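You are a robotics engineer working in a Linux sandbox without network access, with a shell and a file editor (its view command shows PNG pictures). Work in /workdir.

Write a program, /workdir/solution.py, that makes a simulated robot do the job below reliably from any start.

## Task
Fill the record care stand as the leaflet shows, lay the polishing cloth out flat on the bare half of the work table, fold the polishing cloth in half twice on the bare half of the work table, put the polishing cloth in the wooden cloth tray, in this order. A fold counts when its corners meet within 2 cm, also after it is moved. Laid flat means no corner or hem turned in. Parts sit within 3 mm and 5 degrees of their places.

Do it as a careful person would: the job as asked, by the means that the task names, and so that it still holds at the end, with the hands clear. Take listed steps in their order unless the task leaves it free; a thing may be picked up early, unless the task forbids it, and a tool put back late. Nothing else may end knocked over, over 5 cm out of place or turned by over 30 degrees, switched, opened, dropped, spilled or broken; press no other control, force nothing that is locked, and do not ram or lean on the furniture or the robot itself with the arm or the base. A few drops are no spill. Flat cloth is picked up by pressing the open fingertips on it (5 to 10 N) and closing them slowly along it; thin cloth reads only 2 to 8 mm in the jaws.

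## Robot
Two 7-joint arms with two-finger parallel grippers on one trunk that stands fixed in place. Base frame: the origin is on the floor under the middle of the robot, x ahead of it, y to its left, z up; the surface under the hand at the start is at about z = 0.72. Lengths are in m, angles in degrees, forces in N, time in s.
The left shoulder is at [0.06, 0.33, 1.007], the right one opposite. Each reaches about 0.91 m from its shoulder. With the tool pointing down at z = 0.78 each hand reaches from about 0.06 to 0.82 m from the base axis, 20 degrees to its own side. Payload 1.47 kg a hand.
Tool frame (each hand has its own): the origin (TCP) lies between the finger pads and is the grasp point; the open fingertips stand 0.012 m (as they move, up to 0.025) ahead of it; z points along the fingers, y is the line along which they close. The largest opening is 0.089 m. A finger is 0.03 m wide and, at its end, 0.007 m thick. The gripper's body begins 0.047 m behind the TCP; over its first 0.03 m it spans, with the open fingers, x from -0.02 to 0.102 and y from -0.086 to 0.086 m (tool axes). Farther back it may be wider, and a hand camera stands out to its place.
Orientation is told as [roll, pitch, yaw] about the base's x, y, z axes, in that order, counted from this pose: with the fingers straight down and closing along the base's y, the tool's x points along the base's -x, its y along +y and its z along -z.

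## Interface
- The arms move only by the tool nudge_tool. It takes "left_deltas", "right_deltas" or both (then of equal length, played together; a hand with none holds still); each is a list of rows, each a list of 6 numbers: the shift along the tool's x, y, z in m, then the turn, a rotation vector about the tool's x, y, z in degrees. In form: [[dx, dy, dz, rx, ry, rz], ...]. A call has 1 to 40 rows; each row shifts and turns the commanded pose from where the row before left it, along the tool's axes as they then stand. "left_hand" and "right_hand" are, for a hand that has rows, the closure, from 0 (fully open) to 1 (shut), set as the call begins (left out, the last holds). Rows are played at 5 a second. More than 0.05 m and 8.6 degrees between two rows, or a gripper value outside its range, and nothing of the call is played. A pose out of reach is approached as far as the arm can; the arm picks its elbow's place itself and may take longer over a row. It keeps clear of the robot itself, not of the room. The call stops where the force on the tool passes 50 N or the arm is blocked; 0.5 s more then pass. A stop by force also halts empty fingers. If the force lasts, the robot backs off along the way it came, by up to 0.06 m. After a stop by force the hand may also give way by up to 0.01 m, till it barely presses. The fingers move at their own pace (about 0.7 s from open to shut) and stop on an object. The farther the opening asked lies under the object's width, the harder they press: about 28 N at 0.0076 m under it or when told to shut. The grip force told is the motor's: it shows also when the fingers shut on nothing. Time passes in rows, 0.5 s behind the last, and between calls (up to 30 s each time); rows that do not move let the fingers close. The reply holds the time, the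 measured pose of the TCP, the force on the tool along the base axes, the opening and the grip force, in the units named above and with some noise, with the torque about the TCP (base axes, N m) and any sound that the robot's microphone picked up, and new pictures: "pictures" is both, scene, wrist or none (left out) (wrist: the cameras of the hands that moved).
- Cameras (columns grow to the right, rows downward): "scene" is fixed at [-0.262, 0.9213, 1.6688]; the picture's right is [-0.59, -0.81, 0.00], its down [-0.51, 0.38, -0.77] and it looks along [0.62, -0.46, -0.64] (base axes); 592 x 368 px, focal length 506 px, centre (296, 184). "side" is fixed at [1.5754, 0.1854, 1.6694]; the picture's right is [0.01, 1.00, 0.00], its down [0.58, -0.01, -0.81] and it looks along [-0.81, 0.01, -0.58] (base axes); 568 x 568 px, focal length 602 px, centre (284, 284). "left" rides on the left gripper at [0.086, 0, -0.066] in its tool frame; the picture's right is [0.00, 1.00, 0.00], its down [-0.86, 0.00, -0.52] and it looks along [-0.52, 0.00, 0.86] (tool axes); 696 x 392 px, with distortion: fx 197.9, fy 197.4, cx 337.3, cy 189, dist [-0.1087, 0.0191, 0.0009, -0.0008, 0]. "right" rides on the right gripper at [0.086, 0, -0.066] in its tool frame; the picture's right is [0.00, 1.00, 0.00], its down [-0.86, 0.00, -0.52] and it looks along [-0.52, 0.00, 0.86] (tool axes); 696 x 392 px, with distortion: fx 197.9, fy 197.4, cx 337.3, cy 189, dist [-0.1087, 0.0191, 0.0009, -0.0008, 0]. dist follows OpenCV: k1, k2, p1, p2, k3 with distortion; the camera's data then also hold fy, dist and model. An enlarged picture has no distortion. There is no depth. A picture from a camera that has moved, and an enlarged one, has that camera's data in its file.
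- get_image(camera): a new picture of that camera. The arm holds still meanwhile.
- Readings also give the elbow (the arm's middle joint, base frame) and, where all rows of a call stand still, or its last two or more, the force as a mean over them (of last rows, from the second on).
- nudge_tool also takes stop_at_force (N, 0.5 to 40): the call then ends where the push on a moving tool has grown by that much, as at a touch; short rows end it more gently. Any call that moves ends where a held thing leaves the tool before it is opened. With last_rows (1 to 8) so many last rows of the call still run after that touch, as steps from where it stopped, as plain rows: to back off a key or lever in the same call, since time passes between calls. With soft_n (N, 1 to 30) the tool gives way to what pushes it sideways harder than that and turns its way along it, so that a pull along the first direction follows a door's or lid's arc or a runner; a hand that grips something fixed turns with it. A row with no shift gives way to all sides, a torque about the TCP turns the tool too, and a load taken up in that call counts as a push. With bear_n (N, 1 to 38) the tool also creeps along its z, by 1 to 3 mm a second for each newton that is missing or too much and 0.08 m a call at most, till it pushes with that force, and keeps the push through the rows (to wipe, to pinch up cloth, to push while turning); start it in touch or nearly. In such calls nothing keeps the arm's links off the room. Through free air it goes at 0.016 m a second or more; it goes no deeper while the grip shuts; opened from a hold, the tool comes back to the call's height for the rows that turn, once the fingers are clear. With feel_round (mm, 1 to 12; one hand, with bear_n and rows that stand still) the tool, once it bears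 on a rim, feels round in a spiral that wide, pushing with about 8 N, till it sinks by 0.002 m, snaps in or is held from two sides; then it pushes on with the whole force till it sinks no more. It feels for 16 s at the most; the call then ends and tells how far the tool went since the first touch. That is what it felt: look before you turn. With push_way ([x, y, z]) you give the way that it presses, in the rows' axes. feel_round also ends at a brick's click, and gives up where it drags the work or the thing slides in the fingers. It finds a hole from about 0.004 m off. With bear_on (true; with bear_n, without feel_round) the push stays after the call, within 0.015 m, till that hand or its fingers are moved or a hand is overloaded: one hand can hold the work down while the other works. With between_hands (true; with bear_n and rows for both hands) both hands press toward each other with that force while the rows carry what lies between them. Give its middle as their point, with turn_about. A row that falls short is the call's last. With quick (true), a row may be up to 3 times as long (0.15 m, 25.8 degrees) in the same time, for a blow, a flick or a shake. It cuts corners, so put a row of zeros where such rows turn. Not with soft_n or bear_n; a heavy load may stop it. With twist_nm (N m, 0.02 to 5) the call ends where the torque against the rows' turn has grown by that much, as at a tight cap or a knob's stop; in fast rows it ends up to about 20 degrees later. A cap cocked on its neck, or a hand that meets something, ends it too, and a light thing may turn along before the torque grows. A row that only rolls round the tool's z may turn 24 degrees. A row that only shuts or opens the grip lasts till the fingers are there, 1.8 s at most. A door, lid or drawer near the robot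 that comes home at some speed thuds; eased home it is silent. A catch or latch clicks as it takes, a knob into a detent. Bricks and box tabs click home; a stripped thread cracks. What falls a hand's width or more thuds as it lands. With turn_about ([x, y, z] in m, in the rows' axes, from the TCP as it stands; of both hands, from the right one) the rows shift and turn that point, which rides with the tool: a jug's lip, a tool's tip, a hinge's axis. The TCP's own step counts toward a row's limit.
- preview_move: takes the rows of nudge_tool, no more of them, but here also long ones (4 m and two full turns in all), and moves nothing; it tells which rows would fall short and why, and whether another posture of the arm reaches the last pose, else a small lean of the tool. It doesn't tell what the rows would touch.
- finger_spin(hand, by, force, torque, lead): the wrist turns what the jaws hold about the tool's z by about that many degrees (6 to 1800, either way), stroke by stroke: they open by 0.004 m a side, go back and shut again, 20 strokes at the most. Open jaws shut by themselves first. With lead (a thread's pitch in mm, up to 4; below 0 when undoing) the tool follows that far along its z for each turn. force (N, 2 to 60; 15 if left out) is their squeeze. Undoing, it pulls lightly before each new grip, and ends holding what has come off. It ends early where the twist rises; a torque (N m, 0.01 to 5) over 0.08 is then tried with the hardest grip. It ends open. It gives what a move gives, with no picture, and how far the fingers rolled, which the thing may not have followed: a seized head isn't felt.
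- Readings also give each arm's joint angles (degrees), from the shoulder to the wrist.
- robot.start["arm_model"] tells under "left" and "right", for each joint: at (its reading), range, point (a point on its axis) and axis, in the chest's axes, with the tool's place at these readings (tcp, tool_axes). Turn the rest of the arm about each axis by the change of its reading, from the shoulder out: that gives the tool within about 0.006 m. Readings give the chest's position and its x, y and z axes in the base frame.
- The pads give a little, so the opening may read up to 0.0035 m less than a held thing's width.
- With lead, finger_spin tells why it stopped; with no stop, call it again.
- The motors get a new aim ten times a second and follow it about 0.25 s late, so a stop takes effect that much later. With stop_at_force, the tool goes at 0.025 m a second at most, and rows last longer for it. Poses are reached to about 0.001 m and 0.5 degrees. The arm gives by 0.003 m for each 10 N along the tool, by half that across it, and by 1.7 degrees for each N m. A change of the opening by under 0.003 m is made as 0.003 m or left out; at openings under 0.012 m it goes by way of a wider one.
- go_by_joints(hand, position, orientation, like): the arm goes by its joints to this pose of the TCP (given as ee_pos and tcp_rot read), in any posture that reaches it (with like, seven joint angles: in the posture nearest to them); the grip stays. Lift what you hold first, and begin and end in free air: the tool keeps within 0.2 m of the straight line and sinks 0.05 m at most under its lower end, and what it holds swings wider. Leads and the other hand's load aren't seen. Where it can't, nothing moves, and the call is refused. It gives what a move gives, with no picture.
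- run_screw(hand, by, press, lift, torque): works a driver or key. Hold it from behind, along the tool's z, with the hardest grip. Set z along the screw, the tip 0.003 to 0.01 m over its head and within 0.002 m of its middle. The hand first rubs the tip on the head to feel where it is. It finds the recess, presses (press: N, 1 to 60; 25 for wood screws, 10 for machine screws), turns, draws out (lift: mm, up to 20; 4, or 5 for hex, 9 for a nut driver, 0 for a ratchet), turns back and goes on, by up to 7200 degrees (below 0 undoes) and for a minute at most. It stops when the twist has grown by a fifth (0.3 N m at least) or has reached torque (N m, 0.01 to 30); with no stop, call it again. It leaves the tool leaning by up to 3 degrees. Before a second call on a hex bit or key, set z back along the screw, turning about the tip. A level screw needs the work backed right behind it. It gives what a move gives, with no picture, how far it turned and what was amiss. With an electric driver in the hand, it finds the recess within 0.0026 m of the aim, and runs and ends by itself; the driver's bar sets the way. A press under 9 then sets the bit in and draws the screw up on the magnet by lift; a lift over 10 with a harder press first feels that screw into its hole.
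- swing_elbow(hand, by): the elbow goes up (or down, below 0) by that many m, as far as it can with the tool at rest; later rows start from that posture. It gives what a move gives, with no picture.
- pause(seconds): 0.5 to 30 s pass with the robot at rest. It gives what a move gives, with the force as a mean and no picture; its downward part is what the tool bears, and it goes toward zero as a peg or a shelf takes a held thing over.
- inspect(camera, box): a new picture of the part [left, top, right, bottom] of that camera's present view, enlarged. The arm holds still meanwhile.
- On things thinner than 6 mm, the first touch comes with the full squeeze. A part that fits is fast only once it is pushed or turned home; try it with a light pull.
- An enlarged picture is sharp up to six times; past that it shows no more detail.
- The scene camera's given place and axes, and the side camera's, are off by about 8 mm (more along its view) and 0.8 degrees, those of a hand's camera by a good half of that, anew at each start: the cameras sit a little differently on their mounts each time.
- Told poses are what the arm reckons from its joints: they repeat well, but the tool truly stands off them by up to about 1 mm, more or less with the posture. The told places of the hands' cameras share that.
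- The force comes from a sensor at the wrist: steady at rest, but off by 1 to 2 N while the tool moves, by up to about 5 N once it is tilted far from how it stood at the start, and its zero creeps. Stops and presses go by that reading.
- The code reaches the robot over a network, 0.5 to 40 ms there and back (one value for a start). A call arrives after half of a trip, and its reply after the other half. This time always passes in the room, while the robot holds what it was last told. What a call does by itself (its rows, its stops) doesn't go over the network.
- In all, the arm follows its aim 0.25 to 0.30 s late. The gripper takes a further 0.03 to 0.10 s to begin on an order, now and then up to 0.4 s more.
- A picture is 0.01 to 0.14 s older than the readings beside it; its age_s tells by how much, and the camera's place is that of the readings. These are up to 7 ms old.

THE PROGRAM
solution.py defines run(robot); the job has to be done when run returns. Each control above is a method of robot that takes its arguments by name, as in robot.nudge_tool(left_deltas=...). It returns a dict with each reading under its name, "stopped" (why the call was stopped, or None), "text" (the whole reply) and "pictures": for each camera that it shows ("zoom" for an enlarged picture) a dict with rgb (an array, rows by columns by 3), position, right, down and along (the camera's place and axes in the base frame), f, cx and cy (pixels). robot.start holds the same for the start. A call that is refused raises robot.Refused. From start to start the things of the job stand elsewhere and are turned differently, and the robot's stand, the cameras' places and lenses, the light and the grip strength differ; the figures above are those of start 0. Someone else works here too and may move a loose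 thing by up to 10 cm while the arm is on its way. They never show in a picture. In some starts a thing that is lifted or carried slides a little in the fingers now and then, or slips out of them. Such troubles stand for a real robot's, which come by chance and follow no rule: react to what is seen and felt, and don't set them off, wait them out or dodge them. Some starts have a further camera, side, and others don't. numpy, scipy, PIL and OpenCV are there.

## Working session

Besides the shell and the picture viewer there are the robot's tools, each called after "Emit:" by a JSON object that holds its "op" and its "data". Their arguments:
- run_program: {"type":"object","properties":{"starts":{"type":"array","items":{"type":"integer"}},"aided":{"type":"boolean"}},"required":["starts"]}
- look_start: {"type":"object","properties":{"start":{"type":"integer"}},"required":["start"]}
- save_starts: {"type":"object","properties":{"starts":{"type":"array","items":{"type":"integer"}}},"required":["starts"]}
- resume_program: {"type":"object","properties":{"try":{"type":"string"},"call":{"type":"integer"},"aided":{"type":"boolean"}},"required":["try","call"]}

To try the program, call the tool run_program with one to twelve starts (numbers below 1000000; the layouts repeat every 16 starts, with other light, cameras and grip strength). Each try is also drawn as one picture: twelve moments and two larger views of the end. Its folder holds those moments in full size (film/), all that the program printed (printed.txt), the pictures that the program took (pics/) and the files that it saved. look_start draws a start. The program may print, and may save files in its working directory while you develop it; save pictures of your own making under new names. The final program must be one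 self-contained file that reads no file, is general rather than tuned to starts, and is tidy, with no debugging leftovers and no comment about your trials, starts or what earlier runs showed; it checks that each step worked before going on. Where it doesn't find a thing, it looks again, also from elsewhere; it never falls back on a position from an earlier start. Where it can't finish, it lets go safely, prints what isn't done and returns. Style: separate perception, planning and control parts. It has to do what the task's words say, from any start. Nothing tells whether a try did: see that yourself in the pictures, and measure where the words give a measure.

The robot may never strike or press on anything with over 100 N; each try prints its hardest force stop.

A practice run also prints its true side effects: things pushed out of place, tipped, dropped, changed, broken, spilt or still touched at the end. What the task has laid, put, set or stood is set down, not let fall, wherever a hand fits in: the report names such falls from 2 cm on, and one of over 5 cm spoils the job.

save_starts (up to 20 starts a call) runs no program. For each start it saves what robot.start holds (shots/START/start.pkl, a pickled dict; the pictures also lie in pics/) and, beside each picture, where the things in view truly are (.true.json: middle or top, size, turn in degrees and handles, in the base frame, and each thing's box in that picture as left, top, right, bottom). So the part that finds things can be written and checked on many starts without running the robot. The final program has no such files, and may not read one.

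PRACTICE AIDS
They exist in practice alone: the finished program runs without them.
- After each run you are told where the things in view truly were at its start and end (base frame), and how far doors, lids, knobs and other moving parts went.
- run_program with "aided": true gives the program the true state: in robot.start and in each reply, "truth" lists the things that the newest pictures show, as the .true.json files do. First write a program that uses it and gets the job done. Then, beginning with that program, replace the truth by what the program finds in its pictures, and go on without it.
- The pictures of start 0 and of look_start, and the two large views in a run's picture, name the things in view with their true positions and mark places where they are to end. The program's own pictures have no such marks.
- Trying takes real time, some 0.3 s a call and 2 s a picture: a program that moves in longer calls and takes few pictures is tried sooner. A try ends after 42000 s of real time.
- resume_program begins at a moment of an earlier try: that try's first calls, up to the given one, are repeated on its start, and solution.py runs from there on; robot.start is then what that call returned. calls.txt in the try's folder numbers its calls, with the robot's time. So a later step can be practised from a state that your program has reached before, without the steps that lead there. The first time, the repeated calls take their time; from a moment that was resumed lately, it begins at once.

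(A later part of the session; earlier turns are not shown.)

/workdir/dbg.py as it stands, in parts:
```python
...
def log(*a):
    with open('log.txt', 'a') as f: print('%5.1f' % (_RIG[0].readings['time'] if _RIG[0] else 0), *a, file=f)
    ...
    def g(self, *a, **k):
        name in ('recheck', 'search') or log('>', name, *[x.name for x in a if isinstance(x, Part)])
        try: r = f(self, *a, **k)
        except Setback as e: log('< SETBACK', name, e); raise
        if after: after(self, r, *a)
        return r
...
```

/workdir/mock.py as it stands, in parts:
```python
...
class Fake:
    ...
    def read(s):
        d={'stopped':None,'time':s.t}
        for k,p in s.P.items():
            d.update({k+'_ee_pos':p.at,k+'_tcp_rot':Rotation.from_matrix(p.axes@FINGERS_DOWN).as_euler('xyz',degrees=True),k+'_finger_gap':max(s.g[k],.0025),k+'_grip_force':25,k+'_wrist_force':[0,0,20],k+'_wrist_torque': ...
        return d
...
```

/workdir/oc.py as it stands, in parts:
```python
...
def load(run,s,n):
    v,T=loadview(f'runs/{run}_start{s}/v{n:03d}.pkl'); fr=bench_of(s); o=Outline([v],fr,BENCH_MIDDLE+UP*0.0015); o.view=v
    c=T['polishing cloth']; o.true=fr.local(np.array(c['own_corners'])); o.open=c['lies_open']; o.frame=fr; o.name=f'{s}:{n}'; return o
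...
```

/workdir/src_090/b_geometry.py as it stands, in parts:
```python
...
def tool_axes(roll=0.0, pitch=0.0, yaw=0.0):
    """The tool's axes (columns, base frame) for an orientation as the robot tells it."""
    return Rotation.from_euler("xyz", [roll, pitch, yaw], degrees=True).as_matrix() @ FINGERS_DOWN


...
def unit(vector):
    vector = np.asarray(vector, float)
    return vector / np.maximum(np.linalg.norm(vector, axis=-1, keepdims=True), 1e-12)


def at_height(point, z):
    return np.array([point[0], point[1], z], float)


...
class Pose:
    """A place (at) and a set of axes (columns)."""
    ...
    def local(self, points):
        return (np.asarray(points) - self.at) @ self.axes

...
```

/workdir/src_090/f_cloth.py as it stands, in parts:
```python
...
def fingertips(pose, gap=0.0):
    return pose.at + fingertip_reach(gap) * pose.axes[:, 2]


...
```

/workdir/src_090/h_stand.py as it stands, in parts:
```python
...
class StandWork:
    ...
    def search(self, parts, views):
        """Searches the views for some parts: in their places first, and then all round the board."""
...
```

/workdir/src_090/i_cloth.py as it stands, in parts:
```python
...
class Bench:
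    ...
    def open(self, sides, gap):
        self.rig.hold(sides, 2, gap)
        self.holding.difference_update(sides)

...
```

```bash
cd /workdir && cat > f2.py <<'E'
import glob,re,sys,numpy as np,ast,pickle
from lib import *
np.set_printoptions(precision=0,suppress=True,linewidth=200)
for d in sorted(sum([glob.glob('runs/'+p+'*') for p in sys.argv[1:]],[])):
    try: L=open(d+'/log.txt').read().split('\n')
    except: continue
    s=int(d.split('start')[1]); b=pickle.load(open('cache/bench%d.pkl'%s,'rb')); fr=Pose(b[2],b[3])
    last=None; st=None; seen=False; cur={}
    for l in L:
        for m in re.finditer(r' ([lr]) \[([^\]]*)\] \[([^\]]*)\] gap ([\d.-]+) g(-?\d+)',l):
            cur[m.group(1)]=(Pose(np.array(m.group(2).split(),float)/1000,tool_axes(*np.array(m.group(3).split(),float))),float(m.group(4)),int(m.group(5)))
        m=re.search(r'TRUE (\[\[.*\]\]) open ([\d.]+) top (\d+)',l)
        if 'SEEN' in l: seen=True
        if st is not None and 'GAPS pinched' in l:
            ax=st['ax']; mid=st['mid']
            off=lambda h:((fr.local(fingertips(cur[h][0]))*1000-mid)@ax)
            st['txt']+=' offL %.1f offR %.1f gapL %.1f g%d gapR %.1f %s'%(off('l'),off('r'),cur['l'][1],cur['l'][2],cur['r'][1],l.split(']')[-1])
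        if m:
            k=np.array(ast.literal_eval(m.group(1)),float)
            if st is not None and seen:
                q=k[st['ix']]; u=np.array([1.,0,0])
                print(d[5:],st['txt'],'=> lag vs far-inner: fo %.0f ni %.0f no %.0f'%tuple(q[[0,3,2],0]-q[1,0]),'dy',q[[0,3,2],1]-q[1,1],'z',q[:,2],'top',m.group(3),'MEET',l.split('MEET')[-1] if 'MEET' in l else ''); st=None
            if seen: last=k; 
            if seen and k[:,2].max()<99: pass
            seen=False
            if float(m.group(2))>.9: flat=k
        if '> fold_first' in l: p=last; order=[np.argmin(p[:,0]-p[:,1]),np.argmax(p[:,0]+p[:,1]),np.argmin(p[:,0]+p[:,1]),np.argmax(p[:,0]-p[:,1])]
        if '> fold_second' in l:
            q=last[order]; ax=unit(at_height(q[0]+q[1]-q[2]-q[3],0)); mid=q.mean(0)
            st={'ix':order,'ax':ax,'mid':mid,'txt':'shear far %.0f near %.0f'%((q[0]-q[1])@ax,(q[2]-q[3])@ax)}; seen=False
E
python f2.py 083 085 086 087 088 089 090 2>&1 | cut -c1-220
```

```text
083_start25 shear far -3 near -1 offL 5.4 offR 1.7 gapL 12.3 g20 gapR 2.4  => lag vs far-inner: fo 45 ni -14 no 26 dy [ 36. -53.  30.] z [  1.   4.   1. -10.] top 23 MEET  107
083_start29 shear far -5 near -3 offL 5.2 offR 3.4 gapL 11.6 g28 gapR 2.7  => lag vs far-inner: fo 55 ni -9 no 41 dy [92. -1. 99.] z [  1. -28.   1. -15.] top 24 MEET  115
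083_start3 shear far -3 near -2 offL 4.8 offR 1.4 gapL 2.9 g28 gapR 2.9  => lag vs far-inner: fo 18 ni -2 no 14 dy [ 9. -1. 15.] z [1. 1. 2. 6.] top 28 MEET  23
083_start30 shear far -2 near -1 offL 2.6 offR 3.0 gapL 3.6 g4 gapR 3.2  => lag vs far-inner: fo 18 ni 3 no 17 dy [ 5.  5. 20.] z [1. 1. 1. 8.] top 24 MEET  26
083_start32 shear far -1 near -1 offL 8.0 offR 4.8 gapL 3.6 g27 gapR 3.9  => lag vs far-inner: fo -1 ni -4 no -4 dy [-2.  5.  7.] z [1. 2. 7. 6.] top 11 MEET  11
085_start1 shear far 5 near 3 offL 6.2 offR -0.1 gapL 11.2 g26 gapR 4.0  offL 7.3 offR 4.0 gapL 9.6 g28 gapR 4.0  => lag vs far-inner: fo 2 ni -291 no -284 dy [  2. -12.  -6.] z [7. 5. 1. 1.] top 30 MEET  293
085_start13 shear far -4 near -6 offL 4.4 offR -2.8 gapL 5.3 g4 gapR 3.9  => lag vs far-inner: fo -2 ni 5 no 0 dy [-6. -7. -1.] z [ 1.  1. 13.  9.] top 13 MEET  13
085_start25 shear far -6 near -6 offL 5.9 offR 0.1 gapL 6.8 g6 gapR 2.9  => lag vs far-inner: fo 18 ni 3 no 2 dy [ 0. -6.  1.] z [ 1.  1. 12. 10.] top 17 MEET  19
085_start27 shear far 5 near 5 offL 6.1 offR 1.8 gapL 3.2 g8 gapR 3.5  => lag vs far-inner: fo 16 ni -2 no 16 dy [12.  3. 11.] z [1. 1. 3. 7.] top 27 MEET  21
085_start32 shear far -1 near -3 offL 7.0 offR 3.8 gapL 3.9 g27 gapR 2.7  => lag vs far-inner: fo -1 ni -1 no -3 dy [1. 5. 8.] z [ 1.  2. 12. 10.] top 13 MEET  13
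086_start32 shear far -8 near -6 offL 7.9 offR 1.7 gapL 3.9 g10 gapR 2.4  LEN 243 => lag vs far-inner: fo 19 ni 2 no 1 dy [ 3. -1.  4.] z [1. 1. 9. 7.] top 18 MEET  20
086_start7 shear far -4 near -5 offL 7.0 offR 0.5 gapL 3.3 g15 gapR 4.4  LEN 244 => lag vs far-inner: fo 34 ni 4 no 1 dy [1. 2. 4.] z [1. 1. 5. 4.] top 35 MEET  34
087_start18 shear far -7 near -2 offL 7.4 offR 1.5 gapL 12.0 g27 gapR 4.0  LEN 249 => lag vs far-inner: fo -12 ni -310 no -313 dy [ 5. -1. -2.] z [1. 1. 1. 1.] top 28 MEET  313
087_start29 shear far -7 near -5 offL 7.1 offR 1.0 gapL 2.7 g28 gapR 2.4  LEN 249 => lag vs far-inner: fo -9 ni -306 no -311 dy [-4.  0. -3.] z [3. 1. 5. 4.] top 30 MEET  311
087_start32 shear far -2 near -3 offL 8.7 offR 0.1 gapL 2.7 g12 gapR 3.6  LEN 259 => lag vs far-inner: fo -5 ni -305 no -302 dy [ 2. -3.  2.] z [ 1.  1. 13.  4.] top 29 MEET  305
090_start1 shear far -8 near -9 offL 7.8 offR 0.0 gapL 12.0 g26 gapR 4.0  LEN 234 => lag vs far-inner: fo -7 ni -301 no -307 dy [  3. -14. -13.] z [1. 1. 7. 6.] top 30 MEET  307
090_start18 shear far -9 near -2 offL 8.2 offR 2.4 gapL 7.2 g25 gapR 4.0  LEN 232 => lag vs far-inner: fo -17 ni -301 no -302 dy [  2. -13. -12.] z [13.  1.  2.  1.] top 29 MEET  302
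090_start25 shear far -5 near -4 offL 7.4 offR 1.4 gapL 8.4 g8 gapR 3.5  LEN 235 => lag vs far-inner: fo -6 ni -306 no -307 dy [ -1. -16. -16.] z [2. 1. 7. 1.] top 30 MEET  307
090_start27 shear far -3 near -2 offL 10.6 offR 3.0 gapL 8.0 g10 gapR 3.2  LEN 235 => lag vs far-inner: fo -8 ni -301 no -302 dy [  2. -16. -15.] z [3. 1. 4. 3.] top 29 MEET  302
090_start29 shear far -5 near 0 offL 4.9 offR -0.2 gapL 4.1 g28 gapR 3.2  LEN 244 => lag vs far-inner: fo 16 ni 0 no 2 dy [ 0. -3. -2.] z [ 1.  1. 16.  2.] top 16 MEET  21
090_start30 shear far -5 near -1 offL 5.5 offR 0.5 gapL 6.5 g21 gapR 3.6  LEN 238 => lag vs far-inner: fo 18 ni 1 no 1 dy [-1. -5. -1.] z [ 1.  1. 11.  7.] top 18 MEET  20
090_start4 shear far -6 near -5 offL 7.3 offR -0.6 gapL 8.5 g7 gapR 3.7  LEN 233 => lag vs far-inner: fo -8 ni -302 no -305 dy [  1. -12. -13.] z [6. 6. 5. 1.] top 29 MEET  305
090_start7 shear far -2 near -2 offL 8.9 offR 1.6 gapL 3.5 g28 gapR 4.4  LEN 235 => lag vs far-inner: fo -10 ni -311 no -311 dy [ 3. -6. -4.] z [2. 1. 4. 3.] top 29 MEET  311
090_start8 shear far -6 near -8 offL 4.7 offR -3.0 gapL 9.7 g28 gapR 2.4  LEN 230 => lag vs far-inner: fo -5 ni -294 no -301 dy [-2. -2. -2.] z [2. 1. 9. 7.] top 32 MEET  301
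```

```bash
cd /workdir && awk '/> fold_second/{p=1} /> settle/{p=0} p' runs/090_start30/log.txt | cut -c1-250; python - <<'E'
import pickle,numpy as np
b=pickle.load(open('/workdir/cache/bench30.pkl','rb')); print(b[2],b[3])
E
```

```text
278.4 > fold_second
287.3 #147 nudge 40 {'left_hand': 0.48, 'right_hand': 0.48} l [491.4 282.3 788.3] [  0.    0.3 -87. ] gap 46.0 g0 F[ 0.5  0.6 -0.1] r [499.   20.5 778.1] [ 0.   0.  92.6] gap 46.4 g0 F[-0.6  0.1  0.2] 
288.1 #148 nudge 1  l [491.4 282.  788.7] [  0.    0.3 -87.1] gap 46.0 g0 F[ 0.3  0.5 -0.2] r [498.9  20.5 777.9] [ 0.   0.  92.7] gap 46.4 g0 F[-0.6 -0.1  0.3] 
288.1 #149 look left
288.1   DISAGREE 0.0 cm2
290.4 #150 nudge 8  l [492.3 210.1 782.7] [ -0.4   0.1 -87.1] gap 46.0 g0 F[ 0.1  0.5 -0.3] r [498.4  90.4 773.2] [ 0.   0.  92.6] gap 46.4 g0 F[-0.5 -0.2 -0.4] 
292.2 #151 nudge 6  l [492.3 210.5 758.2] [  0.2  -0.2 -87.2] gap 46.0 g0 F[-0.2  0.4  0.1] r [498.   91.5 747.4] [ 0.   0.  92.7] gap 46.4 g0 F[-0.4 -0.1  0.1] 
293.8 #152 nudge 2 {'bear_n': 15} r [499.6  94.7 745.6] [-0.2 -0.6 92.8] gap 38.8 g0 F[ 0.6  0.7 10.7] 
295.0 #153 nudge 3 {'right_hand': 0.57, 'bear_n': 15} r [500.8  94.4 745.2] [-0.3 -0.8 92.8] gap 38.4 g2 F[-1.1 -1.5 15.6] 
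296.2 #154 nudge 3 {'right_hand': 0.66, 'bear_n': 15} r [501.4  95.6 746.4] [-0.1 -0.6 92.8] gap 29.3 g3 F[-0.8 -0.8 16.4] 
297.5 #155 nudge 3 {'right_hand': 0.75, 'bear_n': 15} r [500.2  95.9 746.5] [ 0.2 -0.9 92.9] gap 19.6 g1 F[-1.4 -0.4 15.3] 
298.7 #156 nudge 3 {'right_hand': 1.0, 'bear_n': 15} r [500.7  95.4 746.1] [-0.1 -0.8 92.9] gap 3.6 g7 F[-0.6 -0.2 14.4] 
298.7   GAPS ridge [(46.0, 0), (3.6, 7)] 
300.7 #157 nudge 7 {'left_hand': 0.17} l [495.8 210.5 766.8] [  0.2  -0.2 -87.2] gap 73.9 g0 F[0.1 0.6 0.2] r [498.6  91.6 764.6] [ 0.5 -0.1 92.8] gap 3.6 g7 F[-0.3  0.  -0.2] 
300.7 #158 look left
300.7   TENT LEN 304 line [174.6 -40.5   0. ]
300.7   TRUE [[19, 12, 11], [320, 26, 2], [325, 28, 1], [20, 11, 7]] open 0.47 top 35 sides [  4. 301.   5. 306.] MEET 307
302.6 #159 nudge 6  l [494.9 211.  741.4] [  0.    0.3 -87.7] gap 73.9 g0 F[-0.1  0.9  0.1] 
303.6 #160 nudge 2 {'bear_n': 10} l [496.3 210.5 739.2] [  0.    0.2 -87.6] gap 76.0 g4 F[-2.4  1.6 12.1] 
304.8 #161 nudge 3 {'bear_n': 10} l [497.7 210.6 739.3] [ -0.4   0.2 -87.6] gap 75.6 g3 F[-0.1  0.8  8.9] 
306.0 #162 nudge 3 {'left_hand': 0.26, 'bear_n': 10} l [498.4 210.6 741.6] [ -0.3   0.  -87.5] gap 67.3 g4 F[-0.3  1.5 11.7] 
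307.2 #163 nudge 3 {'left_hand': 0.35, 'bear_n': 10} l [498.2 209.9 743.7] [  0.    0.  -87.6] gap 58.0 g2 F[-0.3 -0.3  9.4] 
308.5 #164 nudge 3 {'left_hand': 0.44, 'bear_n': 10} l [498.1 210.1 745.5] [  0.2   0.  -87.6] gap 48.1 g2 F[1.2 0.1 8.6] 
309.7 #165 nudge 3 {'left_hand': 0.53, 'bear_n': 10} l [498.3 210.  746.4] [  0.1   0.2 -87.7] gap 40.9 g2 F[ 0.5  0.2 10.9] 
311.1 #166 nudge 3 {'left_hand': 0.62, 'bear_n': 10} l [498.4 210.6 747. ] [  0.    0.1 -87.5] gap 31.5 g2 F[ 0.8  1.  10.8] 
312.5 #167 nudge 3 {'left_hand': 0.71, 'bear_n': 10} l [498.2 210.4 747.4] [  0.1  -0.1 -87.5] gap 24.9 g1 F[0.8 1.2 9.5] 
313.7 #168 nudge 3 {'left_hand': 1.0, 'bear_n': 10} l [497.6 210.2 747.5] [ -0.1   0.1 -87.6] gap 6.5 g21 F[0.  0.8 8.9] 
313.7 #169 look left
313.7   GAPS pinched [(6.5, 21), (3.6, 7)] LEN 238
313.7 #170 look left
313.7   TRUE [[52, 33, 11], [288, 39, 2], [296, 41, 1], [53, 31, 6]] open 0.4 top 35 sides [  5. 236.   8. 243.] MEET 244
317.9 #171 nudge 17  l [278.8 166.2 890.5] [ -0.4   0.1 -89.7] gap 4.4 g16 F[ 0.3  0.6 -0.2] r [280.8  47.9 911.3] [ 0.   0.1 89.7] gap 3.6 g8 F[-0.5  0.1 -0.4] 
321.9 #172 nudge 17  l [470.1 163.3 748.9] [  0.    0.  -90.2] gap 4.7 g16 F[-0.3  0.4  2.2] r [469.1  48.3 764.5] [ 0.   0.  89.7] gap 3.6 g7 F[-0.2 -0.4 -0.3] 
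323.1 #173 nudge 2 {'left_hand': 0.8, 'right_hand': 0.8} l [470.5 163.2 748.8] [  0.1   0.  -90.7] gap 17.7 g0 F[0.8 0.7 2.5] r [469.   48.3 764.6] [ 0.   0.  89.7] gap 17.7 g0 F[-0.1 -0.3 -0.4] 
325.2 #174 nudge 7  l [469.5 165.2 815.8] [  0.1   0.  -89.9] gap 17.7 g0 F[0.1 0.5 0.2] r [469.1  46.8 815.6] [ 0.   0.  89.7] gap 17.7 g0 F[-0.4 -0.1 -0.4] 
327.3 #175 nudge 7  l [469.8 245.9 854.8] [ -0.2  -0.2 -90.2] gap 17.7 g0 F[0.  0.7 0.1] r [470.1 -34.  855. ] [ 0.   0.1 90.2] gap 17.7 g0 F[-0.6  0.3 -0.4] 
335.9 #176 nudge 40 {'left_hand': 1.0} l [ 480.1  200.9 1079.2] [ 0.  -3.2  0. ] gap 0.0 g22 F[ 0.   0.8 -0.1] r [ 360.7 -360.9 1050.1] [  0.2   0.4 -50.1] gap 17.7 g0 F[-0.3  0.  -0.5] 
336.7 #177 nudge 1  l [ 480.   200.9 1079. ] [ 0.  -3.2  0.1] gap 0.0 g22 F[-0.1  0.9 -0.2] r [ 360.7 -360.7 1050. ] [  0.2   0.4 -50.2] gap 17.7 g0 F[-0.4  0.  -0.4] 
336.7 #178 look left
336.7   SEEN f2 area 0.26 [ 94.8 -84.2] -3.5 sides [-3. -5. -3. -3.] [-0.  2. -1.  1.] corners [-3.  1.  2.  0.] excess [4.2 3.4]
336.7   TRUE [[22, -1, 11], [39, -1, 1], [21, 0, 1], [22, -5, 7]] open 0.26 top 18 sides [ 6. 20. 18.  8.] MEET 20
336.7 #179 look left
[0.32019429 0.20151714 0.72      ] [[ 0.99999702  0.00244204  0.        ]
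 [-0.00244204  0.99999702  0.        ]
 [ 0.          0.          1.        ]]
```

```bash
cd /workdir && cat src/e_plan.py | head -130; grep -n "def fingertip_reach" -A8 src/*.py
```

```text
# ======================================================================================
# Planning: what the arms reach, how to take a part and which way to go
# ======================================================================================

ARM_LENGTH = 0.638
WRIST_LENGTH = 0.247
MOST_TURN = 336


def stretch(side, pose):
    """How far the arm has to stretch from its shoulder for a pose of the tool."""
    along = pose.axes[:, 2]
    wrist = pose.at - WRIST_LENGTH * along - SHOULDERS[side]
    return float(np.hypot(wrist @ along, np.linalg.norm(np.cross(wrist, along)) - 0.076))


def tool_yaw(axes):
    return heading(axes[:, 1]) - 90.0


def wrist_turn(side, pose):
    """The tool's yaw, counted outward from the line of the arm. The last joint's stop lies at zero."""
    return (SIDES[side] * (tool_yaw(pose.axes) - heading(pose.at - SHOULDERS[side])) + 20.0) % 360.0 - 20.0


def reachable(side, pose, most_turn=215):
    return stretch(side, pose) < ARM_LENGTH and 12 <= wrist_turn(side, pose) <= most_turn


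def is_cramped(side, pose):
    """Whether the wrist is so near the shoulder that the elbow is at its stop."""
    return np.linalg.norm(pose.at - WRIST_LENGTH * pose.axes[:, 2] - SHOULDERS[side]) < 0.215


def within_reach(side, pose):
    """The pose, with the fingers leaning away from the shoulder, or toward it, as much as the arm needs to get there."""
    hinge = np.cross(unit(at_height(pose.at - SHOULDERS[side], 0)), UP) * (-1 if is_cramped(side, pose) else 1)
    for lean in range(0, 61):
        leaned = Pose(pose.at, turned(hinge * np.radians(lean)) @ pose.axes)
        if stretch(side, leaned) < ARM_LENGTH - 0.004 and not is_cramped(side, leaned):
            break
    return leaned


def yaw_for(side, point, turn):
    """The tool's yaw that has the wrist turned by so much at a point."""
    return heading(point - SHOULDERS[side]) + SIDES[side] * turn


def look_pose(side, eye, target, yaw):
    """A pose of the tool that has its camera at eye, and target in the part of the picture that the gripper leaves free."""
    ahead = np.degrees(np.arctan2((target - eye) @ about_up(yaw)[:, 0], eye[2] - target[2]))
    axes = tool_axes(0, np.clip(14.0 - ahead, -30, 15), yaw)
    return within_reach(side, Pose(eye - axes @ HAND_CAMERA.at, axes))


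def clearances(points, obstacles):
    """The least distance of the points from each obstacle."""
    return np.array([obstacle.distance(points).min() for obstacle in obstacles])


def between(side, start, goal, spacing=0.03):
    """Poses from start (left out) to goal, along which the wrist doesn't pass its stop."""
    swing = SIDES[side] * (wrist_turn(side, goal) - wrist_turn(side, start))
    swing += wrapped(heading(goal.at - SHOULDERS[side]) - heading(start.at - SHOULDERS[side]))
    unswung = Pose(goal.at, about_up(-swing) @ goal.axes)
    count = 1 + int(max(np.linalg.norm(goal.at - start.at) / spacing, abs(swing) / 15))
    poses = [(share, start.toward(unswung, share)) for share in np.linspace(0, 1, count + 1)[1:]]
    return [Pose(pose.at, about_up(share * swing) @ pose.axes) for share, pose in poses]


def route(side, start, goal, skin, obstacles, margin):
    """Waypoints up, across and down, as low as keeps the skin (points in the tool's frame) off the obstacles."""
    for floor in np.arange(min(start.at[2], goal.at[2]), 1.1, 0.008):
        ends = [Pose(at_height(pose.at, max(pose.at[2], floor)), pose.axes) for pose in (start, goal)]
        across = [ends[0], *between(side, *ends)]
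        if all(clearances(pose.world(skin), obstacles).min() > margin for pose in across):
            break
    return [*across, goal]


@dataclass
class Grasp:
    """pose is the tool's pose relative to the part; width is the part's width between the fingers."""
    pose: Pose
    width: float

    @property
    def opening(self):
        return self.width + 0.014

    @property
    def release(self):
        return self.width + 0.006


def grasp_choices(part):
    """All the ways to take an upright part from above, each with a cost for being less sure."""
    for rank, (width, height) in enumerate(part.holds):
        for pitch in (0, -4, -8, -12, -16, -20, -25, 8, 16):
            lean = np.radians(abs(pitch))
            for yaw in range(0, 360, 6) if part.is_round else (90, 270):
                axes = tool_axes(0, pitch, yaw)
                for shift in part.shifts or (0.0,):
                    pad = np.array([0, shift, height + 0.016 * np.sin(lean) + 0.005 * np.cos(lean)])
                    at = pad - axes[:, 2] * (fingertip_reach(width) - 0.005)
                    yield Grasp(Pose(at, axes), width), 4 * rank + 0.4 * abs(pitch) + 150 * abs(shift)


def plan_grasp(side, part, origin, destination, obstacles):
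    """The grasp that leaves the hand the most room both where the part is and where it goes, or None."""
    skins, best, least = {}, None, np.inf
    wanted = np.array([0.003 if obstacle.shape is STAND else 0.011 for obstacle in obstacles])
    choices = [(grasp, cost + 0.02 * abs(wrist_turn(side, destination.carrying(grasp.pose)) - 45))
               for grasp, cost in grasp_choices(part)]
    for grasp, cost in sorted(choices, key=lambda choice: choice[1]):
        if cost >= least:
            break
        ends = [origin.carrying(grasp.pose), destination.carrying(grasp.pose)]
        if not all(reachable(side, end.shifted(UP * rise)) for end in ends for rise in (0, 0.05)):
            continue
        if grasp.width not in skins:
            skins[grasp.width] = [hand_shape(gap).skin(0.009) for gap in (grasp.opening, grasp.release)]
        rooms = np.array([clearances(np.vstack([end.world(skin), end.world(skin) + UP * 0.025]), obstacles)
                          for end, skin in zip(ends, skins[grasp.width])])
        cost += (0.3 * (1000 * np.maximum(wanted - rooms, 0)) ** 2).sum()
        if rooms.min() > -0.001 and cost < least:
            best, least = grasp, cost
    return best
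src/b_things.py:107:def fingertip_reach(gap):
src/b_things.py-108-    """Tool z of the fingertips at an opening: the fingers swing on links and reach farther as they shut."""
src/b_things.py-109-    return float(np.sqrt(0.055 ** 2 - (gap / 2 - 0.009) ** 2) - 0.030)
src/b_things.py-110-
src/b_things.py-111-
src/b_things.py-112-def hand_shape(gap, whole=True):
src/b_things.py-113-    """The gripper in the tool's frame: fingers, links and body, and if whole also camera, cable box and wrist."""
src/b_things.py-114-    tip, half, links = 1000 * fingertip_reach(gap), 500 * gap, 58 + 310 * gap
src/b_things.py-115-    boxes = [(-8, 8, -links, links, -80, -48), (-26, 26, -52, 52, -110, -47)]
```

```bash
cd /workdir && cat > f3.py <<'E'
import glob,re,sys,numpy as np,ast,pickle
from lib import *
for d in sorted(sum([glob.glob('runs/'+p+'*') for p in sys.argv[1:]],[])):
    try: L=open(d+'/log.txt').read().split('\n')
    except: continue
    s=int(d.split('start')[1]); b=pickle.load(open('cache/bench%d.pkl'%s,'rb')); fr=Pose(b[2],b[3])
    last=None; st=None; seen=False; cur={}; pin=None; pre={}
    for l in L:
        for m in re.finditer(r' ([lr]) \[([^\]]*)\] \[([^\]]*)\] gap ([\d.-]+) g(-?\d+)',l):
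            h=m.group(1); cur[h]=(Pose(np.array(m.group(2).split(),float)/1000,tool_axes(*np.array(m.group(3).split(),float))),float(m.group(4)),int(m.group(5)))
            if 'bear_n' not in l and st and not (h=='r' and st.get('ridge')): pre[h]=cur[h]
        if st and 'GAPS ridge' in l: st['ridge']=cur['r']
        m=re.search(r'TRUE (\[\[.*\]\]) open ([\d.]+) top (\d+)',l)
        if 'SEEN' in l: seen=True; sl=l
        if st is not None and 'GAPS pinched' in l: pin=l
        if m:
            k=np.array(ast.literal_eval(m.group(1)),float)
            if pin:
                q=k[st['ix']]; ax=st['ax']; T=lambda c:fr.local(fingertips(c[0]))*1000; t=T(cur['l']); c=st['c']
                print(d[5:],'edge %.2f'%fr.at[0],'cmd L %.1f R %.1f'%((T(pre['l'])-c)@ax,(T(pre['r'])-c)@ax),'end L %.1f R %.1f'%((t-c)@ax,(T(st['ridge'])-c)@ax),'seen-true %.1f'%((c-st['mid'])@ax),
                  '| pinch off outer %.1f inner %.1f'%((t-(q[0]+q[2])/2)@ax,(t-(q[1]+q[3])/2)@ax),'len outer %.0f inner %.0f'%((q[0]-q[2])@ax,(q[1]-q[3])@ax),'gap',cur['l'][1],pin.split(']')[-1]); pin=None
            if seen: last=k; st=None
            seen=False
        if '> fold_first' in l: p=last; order=[np.argmin(p[:,0]-p[:,1]),np.argmax(p[:,0]+p[:,1]),np.argmin(p[:,0]+p[:,1]),np.argmax(p[:,0]-p[:,1])]
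        if '> fold_second' in l:
            q=last[order]; ax=unit(at_height(q[0]+q[1]-q[2]-q[3],0)); mid=q.mean(0)
            c=np.array([*map(float,re.search(r'\[([^\]]*)\]',sl).group(1).split()),0])
            st={'ix':order,'ax':ax,'mid':mid,'c':c}; seen=False
E
python f3.py 085 086 087 090 2>&1 | cut -c1-220
```

```text
085_start1 edge 0.47 cmd L 4.0 R -0.1 end L 6.4 R 4.2 seen-true -0.2 | pinch off outer 0.8 inner 5.4 len outer 248 inner 253 gap 11.2 
085_start1 edge 0.47 cmd L 4.9 R -0.1 end L 7.6 R 4.2 seen-true -0.2 | pinch off outer -3.2 inner 3.0 len outer 233 inner 241 gap 9.6 
085_start13 edge 0.32 cmd L 6.3 R -0.4 end L 6.6 R 4.4 seen-true -2.1 | pinch off outer 2.9 inner -1.3 len outer 246 inner 246 gap 5.3 
085_start25 edge 0.37 cmd L 3.4 R -0.2 end L 6.2 R 3.3 seen-true -0.3 | pinch off outer 8.0 inner -2.8 len outer 239 inner 253 gap 6.8 
085_start27 edge 0.47 cmd L 4.0 R 0.3 end L 4.9 R 4.5 seen-true 1.2 | pinch off outer 1.4 inner 2.9 len outer 241 inner 269 gap 3.2 
085_start32 edge 0.37 cmd L 4.1 R 1.6 end L 5.6 R 5.7 seen-true 1.4 | pinch off outer 4.4 inner 1.5 len outer 243 inner 243 gap 3.9 
086_start32 edge 0.37 cmd L 5.0 R 1.1 end L 8.0 R 5.6 seen-true -0.1 | pinch off outer 8.8 inner 0.4 len outer 235 inner 246 gap 3.9  LEN 243
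086_start7 edge 0.47 cmd L 4.6 R 0.3 end L 7.1 R 5.1 seen-true -0.1 | pinch off outer 8.3 inner -4.0 len outer 233 inner 252 gap 3.3  LEN 244
087_start18 edge 0.42 cmd L 4.3 R -0.1 end L 6.2 R 4.1 seen-true 1.2 | pinch off outer 5.8 inner -1.1 len outer 257 inner 269 gap 12.0  LEN 249
087_start29 edge 0.32 cmd L 3.9 R -0.4 end L 6.4 R 4.1 seen-true 0.6 | pinch off outer 6.2 inner -2.8 len outer 240 inner 254 gap 2.7  LEN 249
087_start32 edge 0.37 cmd L 5.9 R -0.1 end L 8.5 R 4.4 seen-true 0.2 | pinch off outer 1.4 inner -0.3 len outer 247 inner 269 gap 2.7  LEN 259
090_start1 edge 0.47 cmd L 4.8 R -0.7 end L 7.6 R 4.3 seen-true 0.2 | pinch off outer 9.0 inner 2.1 len outer 237 inner 241 gap 12.0  LEN 234
090_start18 edge 0.42 cmd L 3.2 R 0.7 end L 6.6 R 4.3 seen-true 1.6 | pinch off outer 13.0 inner 2.5 len outer 222 inner 243 gap 7.2  LEN 232
090_start25 edge 0.37 cmd L 2.7 R 0.5 end L 6.5 R 3.1 seen-true 0.9 | pinch off outer 6.6 inner 3.1 len outer 238 inner 243 gap 8.4  LEN 235
090_start27 edge 0.47 cmd L 4.9 R -0.4 end L 7.8 R 4.9 seen-true 2.8 | pinch off outer 9.1 inner 4.7 len outer 232 inner 241 gap 8.0  LEN 235
090_start29 edge 0.32 cmd L 3.6 R -0.3 end L 5.2 R 2.6 seen-true -0.3 | pinch off outer 5.7 inner 0.7 len outer 229 inner 239 gap 4.1  LEN 244
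090_start30 edge 0.32 cmd L 2.7 R -0.1 end L 5.3 R 2.9 seen-true 0.2 | pinch off outer 6.0 inner 1.5 len outer 236 inner 243 gap 6.5  LEN 238
090_start4 edge 0.42 cmd L 5.1 R 0.2 end L 7.6 R 5.3 seen-true -0.2 | pinch off outer 8.1 inner 1.1 len outer 232 inner 240 gap 8.5  LEN 233
090_start7 edge 0.47 cmd L 4.4 R -0.0 end L 7.8 R 5.0 seen-true 1.1 | pinch off outer 6.7 inner 1.2 len outer 230 inner 241 gap 3.5  LEN 235
090_start8 edge 0.37 cmd L 5.5 R -0.6 end L 6.9 R 3.9 seen-true -2.2 | pinch off outer 5.7 inner -1.3 len outer 233 inner 238 gap 9.7  LEN 230
```

```bash
cd /workdir && ls -d src_*; grep -h -A16 "def bring_near" src_*/i_cloth.py | head -70; python sq.py 087; python sq.py 088; python sq.py 089
```

```text
src_090
src_ctx10
src_ctx11
src_ctx12
src_ctx13
src_ctx14
src_ctx8
    def bring_near(self, outline, side):
        """Turns and shifts the cloth so that a side of it lies along the table's edge. The far side takes two such turns."""
        if abs(heading(side.axes[:, 0])) > 125:
            side = Pose(outline.centre, side.axes @ about_up(90)).carrying(Pose(-HALF * AHEAD))
        turn = -heading(side.axes[:, 0])
        self.bench.shift_cloth(Pose(outline.centre, side.axes), Pose(side.local(outline.centre) + 0.025 * AHEAD))
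        self.remedies = [(remedy, way + turn) for remedy, way in self.remedies]

    def has_tried(self, remedy, side):
        return any(name == remedy and abs(wrapped(way - heading(side.axes[:, 0]))) < 45 for name, way in self.remedies)

    def flatten(self, outline, square):
        """Treats the next side that calls for it: by smoothing if the cloth is nearly square, else by lifting it there.
        When all have been treated, it goes on with the other face of a nearly square cloth, or else spreads it anew."""
        is_square = faults(outline, square).max() < 0.045
        remedy, sides = ("smooth", faulty_sides(outline, square)) if is_square else ("lift", open_sides(outline))
        sides = [side for side in sides if not self.has_tried(remedy, side)]
087_start1 [17:21] out [33:42] spr [55:82] [59:83] NEAR [91:89] turn [99:67] turn [107:15] out !the cloth is out of reach [117:16] out !nothing [139:15] out !nothing [162:15] out !nothing [185:15] out !nothing [206:15] out !nothing [227:15]  real 3752
087_start13 [17:21] out [33:39] spr [55:71] [59:71] NEAR [92:90] turn [100:67] pull [108:71] NEAR [139:99] turn [147:72] out [163:40] spr [182:40] [186:41] out [206:30] spr [229:45] [233:45]  real 4546
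087_start18 [17:21] out !nothing [36:22] out [52:33] spr [74:38] [78:40] out [98:35] spr [122:66] [126:67] NEAR [158:97] smooth [178:100] F1 [197:52 f1 m317] shift [205:51 f1 m314] F2 !slip [237:48 f1 m313] turn [245:48]  real 4553
087_start25 [17:21] out [33:39] spr [52:82] [56:82] NEAR [88:89] smooth [108:96] turn [116:69] out [134:82] spr [155:38] [159:38] pull [167:37] out !nothing [190:37] out [210:31] spr [232:29] spr [250:41]  real 4604
087_start27 [17:21] out [35:34] spr [58:47] spr !short [89:37] turn !short [96:37] turn !short [103:37] turn !short [110:37] [119:37] turn !short [126:37] turn !short [133:37] turn !short [140:37] [149:37] turn !short [156:37] turn !short [163:37] [172:37] turn !short [179:37] [188:37] turn !short [195:37] turn !short [202:37] turn !short [209:37] [218:37] turn !short [225:37]  real 2847
087_start29 [17:21] out [32:35] spr [56:78] [60:78] NEAR [89:99] smooth [110:100] F1 [130:52 f1 m321] shift [138:52 f1 m319] F2 !slip [168:47 f1 m311] turn [176:47] NEAR  real 3868
087_start3 [17:21] out !nothing [39:22] out [58:29] spr [83:52] spr [103:38] out [121:35] spr [143:27] [147:27] out [164:30] spr [187:43] spr [213:82]  real 5159
087_start30 [17:21] out [35:40] spr [57:44] [61:45] turn [69:45] pull [77:46] out [95:46] spr [120:25] spr [142:41] pull [150:44] turn [158:42] NEAR  real 3494
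087_start32 [17:21] out [36:37] spr [58:67] [62:67] NEAR [94:98] F1 [113:51 f1 m316] shift [121:51 f1 m313] F2 !slip [151:47 f1 m305] turn [159:47] NEAR [191:99] F1 [209:51 f1 m319] shift !slip [221:51 f1 m317] turn [229:50]  real 4506
087_start4 [17:21] out [40:20] out [56:22] lay_out [62:22] out [80:46] spr [99:80] [103:81] pull [112:77] NEAR [146:96] turn [155:72] turn [164:66] pull [173:75] turn [181:80] turn [189:78]  real 3438
087_start5 [17:21] out [35:47] spr [57:84] [61:84] NEAR [93:90] smooth [112:90] turn [120:70] turn [128:69] NEAR [160:98] turn [168:82] turn [176:75] turn [184:71] out [202:34] spr [227:62] [231:63]  real 4445
087_start7 [17:21] out [33:32] spr [59:44] [63:44] turn [71:50] out !slip [93:50] NEAR [127:30] out [145:36] spr [163:57] [167:57] NEAR [200:97] smooth [220:99]  real 4017Traceback (most recent call last):
  File "/workdir/sq.py", line 4, in <module>
    L=open(d+'/log.txt').read().split('\n'); out=[]; on=False; n=0; seen=False
      ~~~~^^^^^^^^^^^^^^
FileNotFoundError: [Errno 2] No such file or directory: 'runs/088_start1/log.txt'
Traceback (most recent call last):
  File "/workdir/sq.py", line 4, in <module>
    L=open(d+'/log.txt').read().split('\n'); out=[]; on=False; n=0; seen=False
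      ~~~~^^^^^^^^^^^^^^
FileNotFoundError: [Errno 2] No such file or directory: 'runs/089_start3/log.txt'
```

```bash
cd /workdir && python - <<'E'
import cv2,numpy as np,glob
ims=[]
for s in (1,4,5,7,30,8):
    f=sorted(glob.glob(f'runs/090_start{s}/film/*'))
    print(len(f),f[-1]); i=cv2.imread(f[-1]); ims.append(cv2.resize(i,(592,int(592*i.shape[0]/i.shape[1])))[:400]); print(i.shape)
h=min(len(i) for i in ims); ims=[i[:h] for i in ims]
cv2.imwrite('v/a.png',np.vstack([np.hstack(ims[:3]),np.hstack(ims[3:])]))
E
```

```text
12 runs/090_start1/film/11_564s.png
(400, 640, 3)
12 runs/090_start4/film/11_542s.png
(400, 640, 3)
12 runs/090_start5/film/11_515s.png
(400, 640, 3)
12 runs/090_start7/film/11_549s.png
(400, 640, 3)
12 runs/090_start30/film/11_414s.png
(400, 640, 3)
12 runs/090_start8/film/11_498s.png
(400, 640, 3)
```

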